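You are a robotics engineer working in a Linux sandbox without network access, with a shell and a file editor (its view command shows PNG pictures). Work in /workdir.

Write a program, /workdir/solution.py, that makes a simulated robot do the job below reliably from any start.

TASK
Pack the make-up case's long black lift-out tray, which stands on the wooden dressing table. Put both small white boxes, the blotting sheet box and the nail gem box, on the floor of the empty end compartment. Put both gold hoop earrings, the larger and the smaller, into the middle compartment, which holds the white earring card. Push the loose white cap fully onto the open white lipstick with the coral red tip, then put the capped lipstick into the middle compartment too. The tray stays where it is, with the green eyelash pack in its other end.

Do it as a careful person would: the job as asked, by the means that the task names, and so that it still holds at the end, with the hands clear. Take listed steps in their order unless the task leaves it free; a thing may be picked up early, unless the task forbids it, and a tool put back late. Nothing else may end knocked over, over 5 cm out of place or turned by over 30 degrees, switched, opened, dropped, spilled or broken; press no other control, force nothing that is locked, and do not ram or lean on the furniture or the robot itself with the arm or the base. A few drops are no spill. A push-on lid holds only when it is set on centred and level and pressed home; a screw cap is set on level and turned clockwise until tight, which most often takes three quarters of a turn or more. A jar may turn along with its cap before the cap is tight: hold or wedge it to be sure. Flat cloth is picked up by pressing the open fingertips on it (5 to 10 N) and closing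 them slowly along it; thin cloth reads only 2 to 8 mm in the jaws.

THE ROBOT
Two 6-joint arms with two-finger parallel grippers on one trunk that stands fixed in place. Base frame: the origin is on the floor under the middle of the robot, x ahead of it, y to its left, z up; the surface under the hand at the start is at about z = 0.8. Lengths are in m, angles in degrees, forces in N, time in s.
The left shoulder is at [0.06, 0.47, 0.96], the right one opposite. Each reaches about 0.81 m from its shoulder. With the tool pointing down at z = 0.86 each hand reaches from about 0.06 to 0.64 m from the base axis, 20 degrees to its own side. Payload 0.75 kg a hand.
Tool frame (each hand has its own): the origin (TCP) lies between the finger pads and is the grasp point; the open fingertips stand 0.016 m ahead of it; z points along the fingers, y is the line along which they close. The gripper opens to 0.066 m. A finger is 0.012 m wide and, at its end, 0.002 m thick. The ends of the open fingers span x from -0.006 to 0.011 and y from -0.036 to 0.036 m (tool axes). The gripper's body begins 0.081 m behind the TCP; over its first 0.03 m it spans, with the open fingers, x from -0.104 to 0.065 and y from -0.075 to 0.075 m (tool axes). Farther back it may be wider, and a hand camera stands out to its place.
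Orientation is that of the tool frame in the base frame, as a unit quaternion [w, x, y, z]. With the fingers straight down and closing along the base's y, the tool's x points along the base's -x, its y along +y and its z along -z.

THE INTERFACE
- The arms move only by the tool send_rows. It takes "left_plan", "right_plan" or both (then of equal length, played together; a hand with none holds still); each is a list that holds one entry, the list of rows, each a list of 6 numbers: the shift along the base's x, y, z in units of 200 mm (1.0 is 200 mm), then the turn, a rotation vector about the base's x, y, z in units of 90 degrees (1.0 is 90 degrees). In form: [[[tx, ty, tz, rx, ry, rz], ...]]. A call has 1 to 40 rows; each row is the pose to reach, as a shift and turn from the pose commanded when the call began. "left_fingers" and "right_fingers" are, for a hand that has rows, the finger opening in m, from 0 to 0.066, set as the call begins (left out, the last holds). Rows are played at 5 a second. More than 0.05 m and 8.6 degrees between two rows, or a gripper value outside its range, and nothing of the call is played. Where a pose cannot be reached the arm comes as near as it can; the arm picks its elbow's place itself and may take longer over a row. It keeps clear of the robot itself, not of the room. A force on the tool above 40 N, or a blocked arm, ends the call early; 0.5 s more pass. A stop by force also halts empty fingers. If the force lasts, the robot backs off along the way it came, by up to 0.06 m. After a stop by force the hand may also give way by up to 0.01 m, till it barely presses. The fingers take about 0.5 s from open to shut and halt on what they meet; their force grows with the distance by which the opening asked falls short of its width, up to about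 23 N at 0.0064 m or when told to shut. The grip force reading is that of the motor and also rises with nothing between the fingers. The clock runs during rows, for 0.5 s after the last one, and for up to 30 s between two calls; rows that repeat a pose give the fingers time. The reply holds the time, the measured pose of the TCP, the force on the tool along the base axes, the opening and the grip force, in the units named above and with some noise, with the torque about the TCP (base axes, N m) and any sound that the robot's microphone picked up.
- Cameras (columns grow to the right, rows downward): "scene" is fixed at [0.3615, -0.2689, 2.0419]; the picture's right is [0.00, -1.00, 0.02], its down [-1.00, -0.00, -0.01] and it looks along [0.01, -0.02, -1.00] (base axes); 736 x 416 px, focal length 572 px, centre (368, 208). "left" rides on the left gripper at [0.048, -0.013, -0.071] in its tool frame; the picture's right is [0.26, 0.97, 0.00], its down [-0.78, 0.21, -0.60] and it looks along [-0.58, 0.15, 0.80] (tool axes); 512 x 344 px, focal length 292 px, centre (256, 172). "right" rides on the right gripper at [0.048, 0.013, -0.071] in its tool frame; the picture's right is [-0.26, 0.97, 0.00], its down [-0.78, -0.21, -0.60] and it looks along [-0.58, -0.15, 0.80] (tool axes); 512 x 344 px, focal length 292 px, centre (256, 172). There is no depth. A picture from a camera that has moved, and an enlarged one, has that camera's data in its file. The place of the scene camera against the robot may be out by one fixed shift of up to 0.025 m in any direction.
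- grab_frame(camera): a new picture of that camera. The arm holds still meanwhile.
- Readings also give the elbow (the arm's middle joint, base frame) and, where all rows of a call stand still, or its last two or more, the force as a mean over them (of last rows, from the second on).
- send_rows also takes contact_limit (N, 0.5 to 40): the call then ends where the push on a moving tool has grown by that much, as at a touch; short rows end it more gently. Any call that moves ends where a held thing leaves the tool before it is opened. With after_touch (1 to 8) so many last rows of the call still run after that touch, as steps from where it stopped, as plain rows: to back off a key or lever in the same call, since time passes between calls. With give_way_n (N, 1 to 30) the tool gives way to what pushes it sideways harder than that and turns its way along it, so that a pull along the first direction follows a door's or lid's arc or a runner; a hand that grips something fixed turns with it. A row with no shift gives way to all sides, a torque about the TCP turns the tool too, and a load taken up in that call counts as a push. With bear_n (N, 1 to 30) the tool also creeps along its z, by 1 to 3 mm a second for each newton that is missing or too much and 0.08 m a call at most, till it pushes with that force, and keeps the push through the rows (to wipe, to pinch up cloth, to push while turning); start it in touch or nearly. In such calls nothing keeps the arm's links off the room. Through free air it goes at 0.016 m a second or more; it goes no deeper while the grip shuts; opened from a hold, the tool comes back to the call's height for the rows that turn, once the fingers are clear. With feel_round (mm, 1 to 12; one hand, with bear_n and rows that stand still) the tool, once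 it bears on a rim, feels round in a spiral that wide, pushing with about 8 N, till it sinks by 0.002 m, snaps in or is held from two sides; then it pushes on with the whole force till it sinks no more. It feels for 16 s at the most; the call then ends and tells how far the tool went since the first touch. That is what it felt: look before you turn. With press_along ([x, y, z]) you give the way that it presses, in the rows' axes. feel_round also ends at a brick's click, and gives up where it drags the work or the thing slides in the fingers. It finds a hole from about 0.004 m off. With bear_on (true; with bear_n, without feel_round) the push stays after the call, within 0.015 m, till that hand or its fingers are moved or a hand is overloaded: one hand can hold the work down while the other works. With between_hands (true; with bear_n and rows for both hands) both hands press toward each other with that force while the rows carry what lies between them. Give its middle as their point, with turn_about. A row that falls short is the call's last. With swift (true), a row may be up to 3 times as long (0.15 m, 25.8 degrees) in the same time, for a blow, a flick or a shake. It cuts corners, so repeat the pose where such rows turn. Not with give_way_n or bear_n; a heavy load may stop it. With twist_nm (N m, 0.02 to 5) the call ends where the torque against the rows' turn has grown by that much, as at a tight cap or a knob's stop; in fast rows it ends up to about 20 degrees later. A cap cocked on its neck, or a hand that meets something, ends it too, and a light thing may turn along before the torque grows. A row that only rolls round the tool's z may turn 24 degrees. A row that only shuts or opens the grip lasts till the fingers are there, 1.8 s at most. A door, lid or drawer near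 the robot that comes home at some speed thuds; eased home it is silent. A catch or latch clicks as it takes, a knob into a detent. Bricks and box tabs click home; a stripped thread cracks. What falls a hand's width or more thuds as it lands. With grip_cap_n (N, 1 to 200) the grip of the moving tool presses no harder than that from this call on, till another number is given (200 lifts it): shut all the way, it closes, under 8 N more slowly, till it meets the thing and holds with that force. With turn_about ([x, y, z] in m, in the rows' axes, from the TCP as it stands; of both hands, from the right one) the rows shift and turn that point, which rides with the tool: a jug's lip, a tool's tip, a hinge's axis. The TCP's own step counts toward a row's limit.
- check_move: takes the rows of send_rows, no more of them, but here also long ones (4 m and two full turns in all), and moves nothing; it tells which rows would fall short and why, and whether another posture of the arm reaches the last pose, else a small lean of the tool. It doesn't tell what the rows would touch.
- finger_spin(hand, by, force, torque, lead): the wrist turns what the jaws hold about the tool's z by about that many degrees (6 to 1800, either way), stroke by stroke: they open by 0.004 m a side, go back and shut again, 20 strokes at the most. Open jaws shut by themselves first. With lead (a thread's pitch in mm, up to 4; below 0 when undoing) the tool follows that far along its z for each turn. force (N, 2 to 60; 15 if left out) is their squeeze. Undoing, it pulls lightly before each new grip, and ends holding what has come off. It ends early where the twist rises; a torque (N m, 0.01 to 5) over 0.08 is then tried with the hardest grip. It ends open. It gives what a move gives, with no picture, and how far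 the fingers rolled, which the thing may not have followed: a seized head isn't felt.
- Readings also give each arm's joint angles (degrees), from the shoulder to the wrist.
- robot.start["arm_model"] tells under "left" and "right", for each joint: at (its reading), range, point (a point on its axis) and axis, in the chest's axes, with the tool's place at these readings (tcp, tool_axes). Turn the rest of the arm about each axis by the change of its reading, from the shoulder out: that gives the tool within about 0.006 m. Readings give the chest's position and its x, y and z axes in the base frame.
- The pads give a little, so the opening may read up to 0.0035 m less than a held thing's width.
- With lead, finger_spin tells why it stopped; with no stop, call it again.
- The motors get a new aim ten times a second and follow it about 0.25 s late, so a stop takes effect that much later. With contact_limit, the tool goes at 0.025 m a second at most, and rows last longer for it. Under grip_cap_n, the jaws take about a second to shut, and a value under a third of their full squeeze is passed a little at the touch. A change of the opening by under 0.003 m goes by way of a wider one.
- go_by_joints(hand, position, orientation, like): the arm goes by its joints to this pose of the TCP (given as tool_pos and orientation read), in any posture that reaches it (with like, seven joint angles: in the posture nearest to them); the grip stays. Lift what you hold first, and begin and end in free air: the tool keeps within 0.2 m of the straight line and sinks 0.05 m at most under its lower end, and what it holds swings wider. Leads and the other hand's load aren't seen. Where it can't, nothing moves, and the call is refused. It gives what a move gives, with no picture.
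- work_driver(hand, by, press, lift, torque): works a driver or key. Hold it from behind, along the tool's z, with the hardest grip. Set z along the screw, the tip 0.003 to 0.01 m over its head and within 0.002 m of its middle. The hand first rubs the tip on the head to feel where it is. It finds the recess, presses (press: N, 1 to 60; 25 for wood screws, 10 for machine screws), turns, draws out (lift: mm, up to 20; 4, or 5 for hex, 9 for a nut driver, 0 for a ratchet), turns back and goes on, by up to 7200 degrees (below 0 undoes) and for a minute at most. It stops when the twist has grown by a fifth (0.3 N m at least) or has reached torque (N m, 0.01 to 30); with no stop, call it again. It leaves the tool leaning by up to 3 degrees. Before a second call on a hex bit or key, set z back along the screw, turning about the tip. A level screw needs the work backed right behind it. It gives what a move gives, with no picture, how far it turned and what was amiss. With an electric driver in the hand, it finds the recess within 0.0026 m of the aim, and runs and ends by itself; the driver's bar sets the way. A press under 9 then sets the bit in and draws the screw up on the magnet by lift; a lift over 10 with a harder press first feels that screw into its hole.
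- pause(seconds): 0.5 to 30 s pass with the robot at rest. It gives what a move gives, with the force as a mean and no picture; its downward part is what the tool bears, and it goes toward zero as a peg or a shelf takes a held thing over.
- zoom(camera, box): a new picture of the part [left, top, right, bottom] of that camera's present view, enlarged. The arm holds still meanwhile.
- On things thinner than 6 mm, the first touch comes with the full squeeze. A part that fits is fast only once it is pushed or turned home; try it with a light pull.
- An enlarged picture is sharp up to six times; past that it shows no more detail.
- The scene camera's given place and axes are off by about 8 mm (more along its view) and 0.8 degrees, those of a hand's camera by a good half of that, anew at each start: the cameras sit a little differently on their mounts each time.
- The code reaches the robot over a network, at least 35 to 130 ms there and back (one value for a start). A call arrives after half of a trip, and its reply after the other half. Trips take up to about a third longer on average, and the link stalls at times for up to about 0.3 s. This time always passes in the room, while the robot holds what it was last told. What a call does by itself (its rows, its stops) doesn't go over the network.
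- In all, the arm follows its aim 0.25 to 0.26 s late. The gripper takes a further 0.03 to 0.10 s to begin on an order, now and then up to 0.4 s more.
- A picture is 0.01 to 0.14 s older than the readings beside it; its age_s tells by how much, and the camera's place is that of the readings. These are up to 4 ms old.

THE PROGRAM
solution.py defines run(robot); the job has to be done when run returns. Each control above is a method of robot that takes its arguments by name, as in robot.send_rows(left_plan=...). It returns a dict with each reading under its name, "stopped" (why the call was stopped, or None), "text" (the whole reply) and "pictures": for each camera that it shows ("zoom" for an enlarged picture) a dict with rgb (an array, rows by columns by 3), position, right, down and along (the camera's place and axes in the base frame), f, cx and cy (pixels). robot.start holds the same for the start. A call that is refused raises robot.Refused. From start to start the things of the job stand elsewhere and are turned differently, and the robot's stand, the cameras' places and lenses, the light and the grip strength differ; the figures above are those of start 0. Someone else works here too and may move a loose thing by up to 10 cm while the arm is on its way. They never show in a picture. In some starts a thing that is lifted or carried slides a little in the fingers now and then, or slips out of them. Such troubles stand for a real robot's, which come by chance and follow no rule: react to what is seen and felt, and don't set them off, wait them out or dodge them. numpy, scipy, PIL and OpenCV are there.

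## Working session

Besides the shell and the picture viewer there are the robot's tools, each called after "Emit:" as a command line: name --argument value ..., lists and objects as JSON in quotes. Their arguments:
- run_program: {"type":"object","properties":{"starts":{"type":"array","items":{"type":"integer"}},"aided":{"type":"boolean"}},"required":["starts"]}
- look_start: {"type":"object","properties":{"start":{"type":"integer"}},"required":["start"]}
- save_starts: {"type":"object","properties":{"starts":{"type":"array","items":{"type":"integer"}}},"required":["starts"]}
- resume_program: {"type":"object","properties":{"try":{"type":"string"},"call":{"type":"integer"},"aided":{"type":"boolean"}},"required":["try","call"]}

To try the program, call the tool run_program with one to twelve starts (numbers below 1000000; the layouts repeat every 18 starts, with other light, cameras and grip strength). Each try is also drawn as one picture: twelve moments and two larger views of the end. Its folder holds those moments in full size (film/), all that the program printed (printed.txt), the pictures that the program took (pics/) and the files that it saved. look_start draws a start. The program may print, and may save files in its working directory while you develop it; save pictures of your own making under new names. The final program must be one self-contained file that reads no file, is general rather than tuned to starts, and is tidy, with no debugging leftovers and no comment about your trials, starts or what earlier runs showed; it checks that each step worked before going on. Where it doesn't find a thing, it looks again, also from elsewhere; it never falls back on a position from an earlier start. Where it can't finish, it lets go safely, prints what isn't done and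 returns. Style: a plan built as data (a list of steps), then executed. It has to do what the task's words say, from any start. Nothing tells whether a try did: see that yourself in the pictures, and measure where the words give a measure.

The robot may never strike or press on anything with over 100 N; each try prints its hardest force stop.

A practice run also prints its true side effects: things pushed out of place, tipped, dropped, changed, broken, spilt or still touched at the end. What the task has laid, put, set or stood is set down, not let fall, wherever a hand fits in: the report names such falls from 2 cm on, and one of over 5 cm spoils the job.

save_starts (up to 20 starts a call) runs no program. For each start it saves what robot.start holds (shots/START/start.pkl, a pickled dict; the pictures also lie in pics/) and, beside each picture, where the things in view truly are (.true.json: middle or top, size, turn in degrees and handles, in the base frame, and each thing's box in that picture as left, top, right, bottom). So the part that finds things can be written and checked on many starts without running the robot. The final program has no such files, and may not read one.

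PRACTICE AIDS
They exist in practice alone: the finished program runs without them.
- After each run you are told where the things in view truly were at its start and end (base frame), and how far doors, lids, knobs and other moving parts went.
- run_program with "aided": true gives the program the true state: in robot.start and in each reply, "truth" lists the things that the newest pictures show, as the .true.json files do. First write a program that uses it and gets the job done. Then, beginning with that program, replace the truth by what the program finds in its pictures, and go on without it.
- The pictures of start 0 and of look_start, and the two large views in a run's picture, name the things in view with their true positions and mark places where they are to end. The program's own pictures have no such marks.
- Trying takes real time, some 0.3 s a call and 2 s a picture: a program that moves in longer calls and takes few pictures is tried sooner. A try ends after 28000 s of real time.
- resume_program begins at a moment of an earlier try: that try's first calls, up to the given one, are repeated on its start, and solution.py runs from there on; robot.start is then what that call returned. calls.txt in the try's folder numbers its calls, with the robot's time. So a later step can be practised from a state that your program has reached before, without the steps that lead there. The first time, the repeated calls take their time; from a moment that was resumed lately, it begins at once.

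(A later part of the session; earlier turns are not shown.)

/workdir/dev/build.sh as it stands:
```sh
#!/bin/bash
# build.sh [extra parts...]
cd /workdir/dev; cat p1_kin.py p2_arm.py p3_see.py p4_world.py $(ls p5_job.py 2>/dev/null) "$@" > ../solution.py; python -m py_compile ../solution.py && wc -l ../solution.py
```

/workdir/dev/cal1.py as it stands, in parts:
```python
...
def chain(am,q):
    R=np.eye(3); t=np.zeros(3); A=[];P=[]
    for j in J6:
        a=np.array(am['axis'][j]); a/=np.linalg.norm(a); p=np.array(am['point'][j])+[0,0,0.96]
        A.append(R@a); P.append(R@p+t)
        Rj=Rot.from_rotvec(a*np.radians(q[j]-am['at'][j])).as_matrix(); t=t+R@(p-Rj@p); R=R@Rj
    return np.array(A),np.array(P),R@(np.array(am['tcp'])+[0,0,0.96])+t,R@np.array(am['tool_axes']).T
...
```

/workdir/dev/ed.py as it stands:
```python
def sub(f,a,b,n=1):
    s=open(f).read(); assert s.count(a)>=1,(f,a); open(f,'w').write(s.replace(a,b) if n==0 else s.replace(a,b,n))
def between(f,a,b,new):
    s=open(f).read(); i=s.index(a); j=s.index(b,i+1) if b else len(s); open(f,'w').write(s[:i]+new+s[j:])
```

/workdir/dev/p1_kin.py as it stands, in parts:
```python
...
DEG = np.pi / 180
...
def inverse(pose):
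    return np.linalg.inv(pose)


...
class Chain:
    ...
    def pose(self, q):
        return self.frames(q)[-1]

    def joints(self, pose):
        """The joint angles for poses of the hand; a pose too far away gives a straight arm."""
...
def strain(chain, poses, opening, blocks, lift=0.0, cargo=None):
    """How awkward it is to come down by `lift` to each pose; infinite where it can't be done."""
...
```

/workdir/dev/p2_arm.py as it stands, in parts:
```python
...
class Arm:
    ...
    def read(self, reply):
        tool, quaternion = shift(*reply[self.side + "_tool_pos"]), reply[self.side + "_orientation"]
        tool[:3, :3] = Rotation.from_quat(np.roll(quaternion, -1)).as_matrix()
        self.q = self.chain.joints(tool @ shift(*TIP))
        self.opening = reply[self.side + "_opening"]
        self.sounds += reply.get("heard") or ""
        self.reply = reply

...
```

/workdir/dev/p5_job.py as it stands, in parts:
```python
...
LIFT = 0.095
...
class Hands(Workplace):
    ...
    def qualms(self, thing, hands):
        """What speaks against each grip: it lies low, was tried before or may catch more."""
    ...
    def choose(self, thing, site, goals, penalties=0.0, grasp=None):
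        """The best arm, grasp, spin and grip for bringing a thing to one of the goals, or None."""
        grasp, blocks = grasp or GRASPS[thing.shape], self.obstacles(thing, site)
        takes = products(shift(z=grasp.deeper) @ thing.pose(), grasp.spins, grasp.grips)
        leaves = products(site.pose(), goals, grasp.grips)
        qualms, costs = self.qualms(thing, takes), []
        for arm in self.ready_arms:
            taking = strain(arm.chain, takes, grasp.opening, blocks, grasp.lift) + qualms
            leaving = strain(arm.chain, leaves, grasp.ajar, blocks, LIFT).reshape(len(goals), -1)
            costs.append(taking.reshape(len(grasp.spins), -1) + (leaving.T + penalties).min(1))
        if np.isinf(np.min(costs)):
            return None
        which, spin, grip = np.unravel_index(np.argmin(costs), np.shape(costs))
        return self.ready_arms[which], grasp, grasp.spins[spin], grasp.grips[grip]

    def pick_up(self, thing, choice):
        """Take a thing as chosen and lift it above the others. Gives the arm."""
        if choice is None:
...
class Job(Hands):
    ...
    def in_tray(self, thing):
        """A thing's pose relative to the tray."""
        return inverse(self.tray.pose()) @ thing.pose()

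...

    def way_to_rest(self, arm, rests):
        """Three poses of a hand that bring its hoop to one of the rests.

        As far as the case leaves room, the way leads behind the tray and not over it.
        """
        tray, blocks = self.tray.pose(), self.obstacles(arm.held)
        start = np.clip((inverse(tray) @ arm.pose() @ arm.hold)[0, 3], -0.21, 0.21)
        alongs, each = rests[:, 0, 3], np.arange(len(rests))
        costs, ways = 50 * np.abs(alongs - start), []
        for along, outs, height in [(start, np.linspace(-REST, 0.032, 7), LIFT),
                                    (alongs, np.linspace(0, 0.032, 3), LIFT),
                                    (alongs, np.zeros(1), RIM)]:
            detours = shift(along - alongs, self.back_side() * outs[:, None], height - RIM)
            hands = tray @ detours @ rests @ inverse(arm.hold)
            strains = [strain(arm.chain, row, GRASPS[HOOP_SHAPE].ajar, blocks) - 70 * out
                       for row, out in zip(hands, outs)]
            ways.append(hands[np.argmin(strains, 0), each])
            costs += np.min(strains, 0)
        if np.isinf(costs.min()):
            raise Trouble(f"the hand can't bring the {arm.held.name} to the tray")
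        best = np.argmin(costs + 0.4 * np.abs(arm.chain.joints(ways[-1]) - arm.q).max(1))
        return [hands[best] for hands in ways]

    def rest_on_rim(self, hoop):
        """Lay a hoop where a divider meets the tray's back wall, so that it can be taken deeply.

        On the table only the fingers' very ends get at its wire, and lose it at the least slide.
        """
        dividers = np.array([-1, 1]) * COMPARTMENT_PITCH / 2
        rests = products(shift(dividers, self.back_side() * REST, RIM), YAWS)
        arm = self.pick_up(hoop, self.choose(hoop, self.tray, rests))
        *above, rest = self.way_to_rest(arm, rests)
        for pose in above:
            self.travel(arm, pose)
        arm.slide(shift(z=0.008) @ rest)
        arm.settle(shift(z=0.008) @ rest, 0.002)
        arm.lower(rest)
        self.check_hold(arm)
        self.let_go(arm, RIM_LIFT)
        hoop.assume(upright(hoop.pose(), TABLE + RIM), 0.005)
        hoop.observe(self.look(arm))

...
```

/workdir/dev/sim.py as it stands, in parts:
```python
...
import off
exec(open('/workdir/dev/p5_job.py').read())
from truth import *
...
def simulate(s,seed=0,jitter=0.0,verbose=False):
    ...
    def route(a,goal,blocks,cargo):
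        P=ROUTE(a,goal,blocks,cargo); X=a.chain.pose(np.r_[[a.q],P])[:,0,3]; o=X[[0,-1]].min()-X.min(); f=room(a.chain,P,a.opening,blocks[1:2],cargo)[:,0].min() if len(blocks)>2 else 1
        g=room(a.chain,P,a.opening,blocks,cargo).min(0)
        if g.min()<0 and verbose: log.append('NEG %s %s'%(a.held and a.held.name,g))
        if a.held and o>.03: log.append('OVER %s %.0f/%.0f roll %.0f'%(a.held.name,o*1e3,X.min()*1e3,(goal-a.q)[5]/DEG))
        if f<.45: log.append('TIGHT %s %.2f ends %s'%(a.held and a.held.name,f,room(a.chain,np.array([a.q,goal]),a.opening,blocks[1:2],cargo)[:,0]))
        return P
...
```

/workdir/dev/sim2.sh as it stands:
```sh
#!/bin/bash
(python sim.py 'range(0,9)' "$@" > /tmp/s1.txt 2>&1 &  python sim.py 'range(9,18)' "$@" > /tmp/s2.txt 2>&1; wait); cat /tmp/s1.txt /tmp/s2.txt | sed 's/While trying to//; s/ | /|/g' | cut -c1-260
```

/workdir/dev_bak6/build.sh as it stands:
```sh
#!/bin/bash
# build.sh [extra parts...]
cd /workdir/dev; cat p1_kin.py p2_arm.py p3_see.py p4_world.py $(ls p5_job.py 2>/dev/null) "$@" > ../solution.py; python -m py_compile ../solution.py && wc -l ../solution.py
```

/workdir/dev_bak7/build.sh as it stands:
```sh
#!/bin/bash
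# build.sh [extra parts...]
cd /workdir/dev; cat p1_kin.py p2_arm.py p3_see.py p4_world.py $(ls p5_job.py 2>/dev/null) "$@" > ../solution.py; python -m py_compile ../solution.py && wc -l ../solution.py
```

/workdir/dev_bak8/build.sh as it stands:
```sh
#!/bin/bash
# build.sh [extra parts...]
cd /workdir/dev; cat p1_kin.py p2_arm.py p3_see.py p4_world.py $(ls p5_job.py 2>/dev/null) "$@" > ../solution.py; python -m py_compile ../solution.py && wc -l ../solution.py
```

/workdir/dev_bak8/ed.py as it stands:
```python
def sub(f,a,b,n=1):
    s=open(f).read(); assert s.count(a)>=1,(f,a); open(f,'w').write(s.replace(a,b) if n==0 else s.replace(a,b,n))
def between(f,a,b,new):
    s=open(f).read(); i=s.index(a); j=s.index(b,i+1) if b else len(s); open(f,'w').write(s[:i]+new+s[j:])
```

```bash
cd /workdir/dev; cat > /tmp/e6.py <<'E'
from ed import sub
sub('p5_job.py','''        qualms, costs = self.qualms(thing, takes), []
        for arm in self.ready_arms:
            taking = strain(arm.chain, takes, grasp.opening, blocks, grasp.lift) + qualms
            leaving = strain(arm.chain, leaves, grasp.ajar, blocks, LIFT).reshape(len(goals), -1)
            costs.append(taking.reshape(len(grasp.spins), -1) + (leaving.T + penalties).min(1))
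''','''        qualms, costs = self.qualms(thing, takes), []

        def paired(of_takes, of_leaves):
            """The sums of two values for each spin, grip and goal."""
            return of_takes.reshape(len(grasp.spins), -1, 1) + of_leaves.reshape(len(goals), -1).T

        for arm in self.ready_arms:
            strains = paired(strain(arm.chain, takes, grasp.opening, blocks, grasp.lift) + qualms,
                             strain(arm.chain, leaves, grasp.ajar, blocks, LIFT))
            rolls = paired(-arm.chain.joints(takes)[:, 5], arm.chain.joints(leaves)[:, 5])
            costs.append((strains + penalties + 0.12 * rolls**2).min(-1))
''')
s=open('sim.py').read()
s=s.replace("        if a.held and o>.03:","        if a.held and 'hoop' in a.held.name and abs(goal-a.q)[5]>100*DEG: log.append('ROLL %.0f'%((goal-a.q)[5]/DEG))\n        if a.held and o>.03:")
open('sim.py','w').write(s)
E
PYTHONPATH=. python /tmp/e6.py; ./sim2.sh '[0]' | sed -E 's/cpu [0-9]+ //; s/ ends \[[^]]*\]//g; s/ready [lr]+//' | cut -c1-200
```

```text
0 0 OK t=261 |r0|r15|r15|r5|r0|ROLL -209|OVER second hoop 42/385 roll -209|r0|r0
1 0 OK t=268 |l0|l0|l0|l0|r0|r5|r0
2 0 OK t=265 |l0|l0|l15|l5|r5|r5|r15
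3 0 OK t=344 |l5|l0|l5|l5|r20|l5|r0| put the capped lipstick into the middle compartment: the hand can't bring the lipstick to its place.|r20
4 0 OK t=265 |l10|l0|l30|r10|r15|TIGHT second hoop 0.41|TIGHT second hoop 0.40|r15|r0
5 0 OK t=264 TIGHT None 0.32||l0|l0|l25|r5|r5|r0|r0
6 0 OK t=347 |l10|r0|l10|r0|l10|r5|r0|r5|r10
7 0 OK t=271 |l0|l0|l5|l5|l25|TIGHT None 0.43|ROLL -283|l5|l0
8 0 OK t=268 |l10|l0|l30|r5|r5|r0|r0
9 0 OK t=324 |l5|r0|l5|r0|l0|l5|r0|r5|r0
10 0 OK t=283 |l0|l0|l20|r5|r0|r5|r25
11 0 OK t=284 |l0|l0|l25|ROLL 290|TIGHT first hoop 0.22|l20|r0|r5|r0
12 0 OK t=273 |l5|l0|l25|r5|r15|r5|r0
13 0 OK t=269 |l0|l0|l25|r5|r0|r0|r0
14 0 OK t=272 |l0|l0|l10|l10|r5|r5|r10
15 0 OK t=272 TIGHT None 0.35||l5|l0|l25|l5|r0|r5|r0
16 0 OK t=323 |l5|r0|l5|r0|l0|r5|r0|ROLL 122|r5|r10
17 0 OK t=280 |l10|l5|l35|TIGHT first hoop 0.32|r5|r10|r5|r0
```

```bash
cd /workdir/dev; cat > /tmp/e7.py <<'E'
from ed import sub
sub('p5_job.py','''    def way_to_rest(self, arm, rests):
        """Three poses of a hand that bring its hoop to one of the rests.
''','''    def way_to_rest(self, arm, start, rests, penalties):
        """Three poses of a hand that bring its hoop from a start along the tray to a rest.
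''')
sub('p5_job.py','''        start = np.clip((inverse(tray) @ arm.pose() @ arm.hold)[0, 3], -0.21, 0.21)
        alongs, each = rests[:, 0, 3], np.arange(len(rests))
        costs, ways = 50 * np.abs(alongs - start), []
''','''        alongs, each = rests[:, 0, 3], np.arange(len(rests))
        costs, ways = penalties.copy(), []
''')
sub('p5_job.py','''        arm = self.pick_up(hoop, self.choose(hoop, self.tray, rests))
        *above, rest = self.way_to_rest(arm, rests)
''','''        start = np.clip(self.in_tray(hoop)[0, 3], -0.21, 0.21)
        penalties = 50 * np.abs(rests[:, 0, 3] - start)
        arm = self.pick_up(hoop, self.choose(hoop, self.tray, rests, penalties))
        *above, rest = self.way_to_rest(arm, start, rests, penalties)
''')
E
PYTHONPATH=. python /tmp/e7.py; ./sim2.sh '[0]' | sed -E 's/cpu [0-9]+ //; s/ ends \[[^]]*\]//g; s/ready [lr]+//' | cut -c1-200;  ./sim2.sh '[5]' 0.1 | sed -E 's/\|[lr][0-9]+//g; s/cpu [0-9]+ //; s/ ends \[[^]]*\]//g; s/ready [lr]+//' | cut -c1-200
```

```text
0 0 OK t=261 |r0|r15|r15|r5|r0|ROLL -209|OVER second hoop 42/385 roll -209|r0|r0
1 0 OK t=268 |l0|l0|l0|l0|r0|r5|r0
2 0 OK t=265 |l0|l0|l15|l5|r5|r5|r15
3 0 OK t=335 |l5|l0|l0|l5|r20|l5|r0| put the capped lipstick into the middle compartment: the hand can't bring the lipstick to its place.|r20
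4 0 OK t=266 |l10|l0|l30|r10|r15|r15|TIGHT None 0.42|r0
5 0 OK t=264 TIGHT None 0.32||l0|l0|l25|r5|r5|r0|r0
6 0 OK t=347 |l10|r0|l10|r0|l10|r5|r0|r5|r10
7 0 OK t=271 |l0|l0|l5|l5|l25|TIGHT None 0.43|ROLL -283|l5|l0
8 0 OK t=268 |l10|l0|l30|r5|r5|r0|r0
9 0 OK t=324 |l5|r0|l5|r0|l0|l5|r0|r5|r0
10 0 OK t=283 |l0|l0|l20|r5|r0|r5|r25
11 0 OK t=284 |l0|l0|l25|ROLL 290|TIGHT first hoop 0.22|l20|r0|r5|r0
12 0 OK t=273 |l5|l0|l25|r5|r15|r5|r0
13 0 OK t=269 |l0|l0|l25|r5|r0|r0|r0
14 0 OK t=272 |l0|l0|l10|l10|r5|r5|r10
15 0 OK t=272 TIGHT None 0.35||l5|l0|l25|l5|r0|r5|r0
16 0 OK t=323 |l5|r0|l5|r0|l0|r5|r0|ROLL 122|r5|r10
17 0 OK t=280 |l10|l5|l35|TIGHT first hoop 0.32|r5|r10|r5|r0
0 5 OK t=261 moved cap to [ 0.41 -0.61]||ROLL -209|OVER second hoop 42/385 roll -209
1 5 OK t=279 moved cap to [ 0.26 -0.3 ]|
2 5 OK t=263 moved cap to [ 0.35 -0.26]|
3 5 OK t=335 moved cap to [ 0.4  -0.21]|| put the capped lipstick into the middle compartment: the hand can't bring the lipstick to its place.
4 5 OK t=266 moved cap to [ 0.35 -0.36]||TIGHT None 0.42
5 5 OK t=269 moved cap to [ 0.23 -0.26]|TIGHT None 0.32|
6 5 OK t=348 moved cap to [ 0.35 -0.36]|
7 5 OK t=273 moved cap to [0.41 0.29]||TIGHT None 0.43|ROLL -283
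8 5 OK t=274 moved cap to [ 0.28 -0.26]|
9 5 OK t=320 moved cap to [ 0.26 -0.35]|
10 5 OK t=279 moved cap to [ 0.35 -0.36]|
11 5 OK t=282 moved cap to [ 0.4  -0.31]||ROLL 290|TIGHT first hoop 0.22
12 5 OK t=272 moved cap to [ 0.4  -0.36]|
13 5 OK t=265 moved cap to [ 0.4  -0.41]|
14 5 OK t=274 moved cap to [ 0.4  -0.31]|
15 5 OK t=277 moved cap to [ 0.23 -0.21]|TIGHT None 0.35|
16 5 OK t=322 moved cap to [ 0.26 -0.4 ]|
17 5 OK t=274 moved cap to [ 0.23 -0.26]||TIGHT first hoop 0.32
```

```bash
cd /workdir/dev; ./build.sh; awk 'length>100' ../solution.py; python -m pyflakes ../solution.py 2>/dev/null; diff ../clean_038.py ../solution.py | grep -E '^>' | cut -c3-; cp ../solution.py ../clean_042.py
```

```text
1926 ../solution.py
    """Each posture's room to each block and to the table: 0 is the least, 1 all that is wanted."""
        return np.minimum((gap - berth[0]) / (berth[1] - berth[0]), 1)
    rooms = np.ones((len(q), len(blocks) + 1))
    rooms[:, -1] = share((points[..., 2] - radii - TABLE)[:, radii > 0].min(1), WIDE_BERTH)
    for index, block in enumerate(blocks):
        rooms[near, index] = share((block.distance(points[near]) - radii).min(1), block.berth)
    return rooms
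        free = room(chain, q, opening, blocks, cargo).min(1)
        cost[usable] = (np.where(free < 0, np.inf, 4 * (1 - free) ** 2)
        """The best of many ways to a posture: short, and with room to the blocks.
            return norm(np.diff(way, axis=0)).sum() + 30 * overhang + 400 * overhang**2
            free = room(self.chain, postures, self.opening, blocks, cargo).min(0)
            return postures, np.where(smooth, free, -np.inf)
        wanted = room(self.chain, np.array([self.q, goal]), self.opening, blocks, cargo).min(0)
        best, least = None, np.inf
            if cost(way) >= least:
            legs = [leg(tuple(a), tuple(b)) for a, b in zip(way, way[1:]) if (a != b).any()]
            free = np.min([free for _, free in legs], 0)
            total = cost(way) + 16 * max(0, (wanted - free).max()) ** 2
            if np.all(free > np.minimum(0, wanted - 0.15)) and total < least:
                best, least = np.concatenate([postures for postures, _ in legs]), total
CASE_PANELS = Shape(
    PINK, np.concatenate([
        transform(turn(2, yaw * DEG) @ turn(1, 90 * DEG),
                  across_rectangle(CASE[[2, along]] - 2 * CASE_FRAME, CASE[1 - along] / 2, gap, 12))
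        for yaw, along in ((90, 0), (180, 1), (270, 0)) for gap in (0.004, 0.012)]),
    [], 0.005)
def refine_case(pictures, case):
    """The pose near the case's that suits the edges of its panels best."""
    def moved(values):
        return case @ shift(0.08 * values[0], 0.06 * values[1]) @ turn(2, 0.12 * values[2])

    def cost(values):
        scores = sum(picture.scores(CASE_PANELS, moved(values)) for picture in pictures)
        return 0.03 * norm(values.T) ** 2 - scores

    return moved(differential_evolution(cost, [(-1, 1)] * 3, popsize=40, maxiter=25, polish=False,
                                        vectorized=True, updating="deferred",
                                        seed=Picture.random).x)


        self.overview, self.tiles = None, []
        self.case, self.case_views = None, []
    def surroundings(self, arm):
        """All that an arm has to keep clear of on its way, the more so if it isn't calibrated."""
        wary = self.case is not None and not arm.calibrated
        return self.furniture() + [CLUTTER] + [Block(self.case, CASE, (0.025, 0.055))] * wary

        arm.travel(pose, self.surroundings(arm))
                       self.surroundings(arm))
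        costs = strain(arm.chain, poses, OPEN, self.surroundings(arm))
            for picture in [self.overview] + self.tiles:
                picture.blocks = [self.case_block()]
            self.surveyed = True
        """Take the case's place from the scene camera, unless the hands have seen it better."""
        case, covered = self.overview.find_case()
        if self.case is None or norm(place_of(case - self.case)) > 0.06:
            self.case = case
            before = estimate.state.copy(), estimate.covariance.copy(), self.card.anchor, self.case
                    self.case_views.append(self.hand_picture(arm, data, q))
                    self.tray.observe(self.case_views[-1], 0.65)
                self.case = refine_case(self.case_views, self.case)
            estimate.state, estimate.covariance, self.card.anchor, self.case = before
                if not self.ready_arms:
                    self.case = refine_case([self.hand_picture(arm, *s) for s in shots], self.case)

        def paired(of_takes, of_leaves):
            """The sums of two values for each spin, grip and goal."""
            return of_takes.reshape(len(grasp.spins), -1, 1) + of_leaves.reshape(len(goals), -1).T

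            strains = paired(strain(arm.chain, takes, grasp.opening, blocks, grasp.lift) + qualms,
                             strain(arm.chain, leaves, grasp.ajar, blocks, LIFT))
            rolls = paired(-arm.chain.joints(takes)[:, 5], arm.chain.joints(leaves)[:, 5])
            costs.append((strains + penalties + 0.12 * rolls**2).min(-1))
        return arm.opening > max(GRASPS[arm.held.shape].width - 0.007, 0.0003)
        """The goal that suits the hand best, as it holds its thing now: a little off the plan."""
        hands = site.pose() @ goals @ inverse(arm.hold)
        blocks = [replace(block, size=block.size - 0.004)
                  for block in self.obstacles(arm.held, site)]
    def release(self, arm):
        """Open the fingers a little, and note where their thing was left."""
        arm.set_fingers(GRASPS[arm.held.shape].release)
    def let_go(self, arm, lift=LIFT):
        self.release(arm)
        arm.rise(lift)
        arm.set_fingers(OPEN)

                self.release(arm)
    def way_to_rest(self, arm, start, rests, penalties):
        """Three poses of a hand that bring its hoop from a start along the tray to a rest.
        costs, ways = penalties.copy(), []
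        start = np.clip(self.in_tray(hoop)[0, 3], -0.21, 0.21)
        penalties = 50 * np.abs(rests[:, 0, 3] - start)
        arm = self.pick_up(hoop, self.choose(hoop, self.tray, rests, penalties))
        *above, rest = self.way_to_rest(arm, start, rests, penalties)
        places = shift(*grid([-0.012, 0.012], [-0.024, 0, 0.024], [FLOOR_LEVEL + 0.004]))
```

```bash
cd /workdir/dev; sed -i 's/norm(place_of(case - self.case)) > 0.06/norm(place_of(case - self.case)) > 0.08/' p4_world.py; ./build.sh; awk 'length>100' ../solution.py; cp ../solution.py ../clean_042.py; cat t_end.py | head -30
```

```text
1926 ../solution.py
import numpy as np,sys
# start: tray x,y,yaw | box x,y,z,yaw (2) | hoop x,y,z (2) | lipstick x,y,z | cap x,y,z
def check(s,tray,boxes,hoops,lip,cap):
    a=np.radians(tray[2]); R=np.array([[np.cos(a),np.sin(a)],[-np.sin(a),np.cos(a)]]); f=lambda p:R@(np.array(p[:2])-tray[:2])*1e3
    m=[]
    for b in boxes:
        d=np.radians(b[3]-tray[2]); h=np.array([37*abs(np.cos(d))+25*abs(np.sin(d)),37*abs(np.sin(d))+25*abs(np.cos(d))])
        m.append(('box',(np.array([56,67])-abs(f(b)-[-119,0])-h).min().round(),b[2]))
    for h in hoops: m.append(('hoop',(np.array([56,67])-abs(f(h))-30).min().round(),h[2]))
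    m.append(('lip',(np.array([56,67])-abs(f(lip))-11).min().round(),lip[2])); m.append(('cap',round(np.hypot(cap[0]-lip[0],cap[1]-lip[1])*1e3),round((cap[2]-lip[2])*1e3)))
    print(s,' '.join('%s %g %g |'%x for x in m))
D={120:((.366,-.087,-93),[(.353,.035,.814,-93),(.416,.026,.814,-93)],[(.39,-.076,.805),(.387,-.101,.808)],(.325,-.108,.836),(.325,-.108,.853)),
121:((.347,-.08,-91),[(.33,.04,.814,-92),(.393,.041,.814,89)],[(.368,-.094,.807),(.361,-.065,.805)],(.307,-.105,.836),(.307,-.105,.853)),
122:((.371,-.044,-90),[(.415,.073,.814,-90),(.353,.077,.814,90)],[(.402,-.034,.805),(.396,-.058,.808)],(.335,-.068,.836),(.335,-.068,.853)),
123:((.32,.039,-103),[(.304,.162,.814,-103),(.367,.15,.814,-104)],[(.331,.021,.805),(.342,.043,.808)],(.274,.024,.836),(.274,.024,.853)),
124:((.272,-.067,91),[(.318,-.185,.814,-89),(.254,-.184,.814,-89)],[(.248,-.079,.805),(.251,-.056,.808)],(.314,-.045,.836),(.314,-.045,.853)),
125:((.356,-.142,-90),[(.336,-.022,.814,89),(.4,-.024,.814,-90)],[(.377,-.131,.808),(.375,-.157,.805)],(.311,-.168,.836),(.311,-.168,.853)),
126:((.334,-.379,96),[(.327,-.498,.814,-84),(.389,-.491,.814,-84)],[(.31,-.367,.808),(.31,-.391,.805)],(.373,-.397,.836),(.373,-.397,.853)),
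127:((.334,.025,-99),[(.396,.137,.814,81),(.333,.145,.814,-99)],[(.359,.007,.805),(.359,.035,.808)],(.296,.008,.836),(.296,.008,.853)),
128:((.311,.031,-105),[(.298,.153,.814,75),(.359,.14,.814,-105)],[(.333,.038,.805),(.329,.015,.808)],(.264,.016,.836),(.264,.016,.853)),
129:((.362,.098,74),[(.372,-.027,.814,-106),(.311,-.009,.814,74)],[(.344,.119,.808),(.339,.094,.805)],(.394,.064,.836),(.394,.064,.853))}
if __name__=='__main__':
    for s,d in D.items(): check(s,np.array(d[0]),*d[1:])
```

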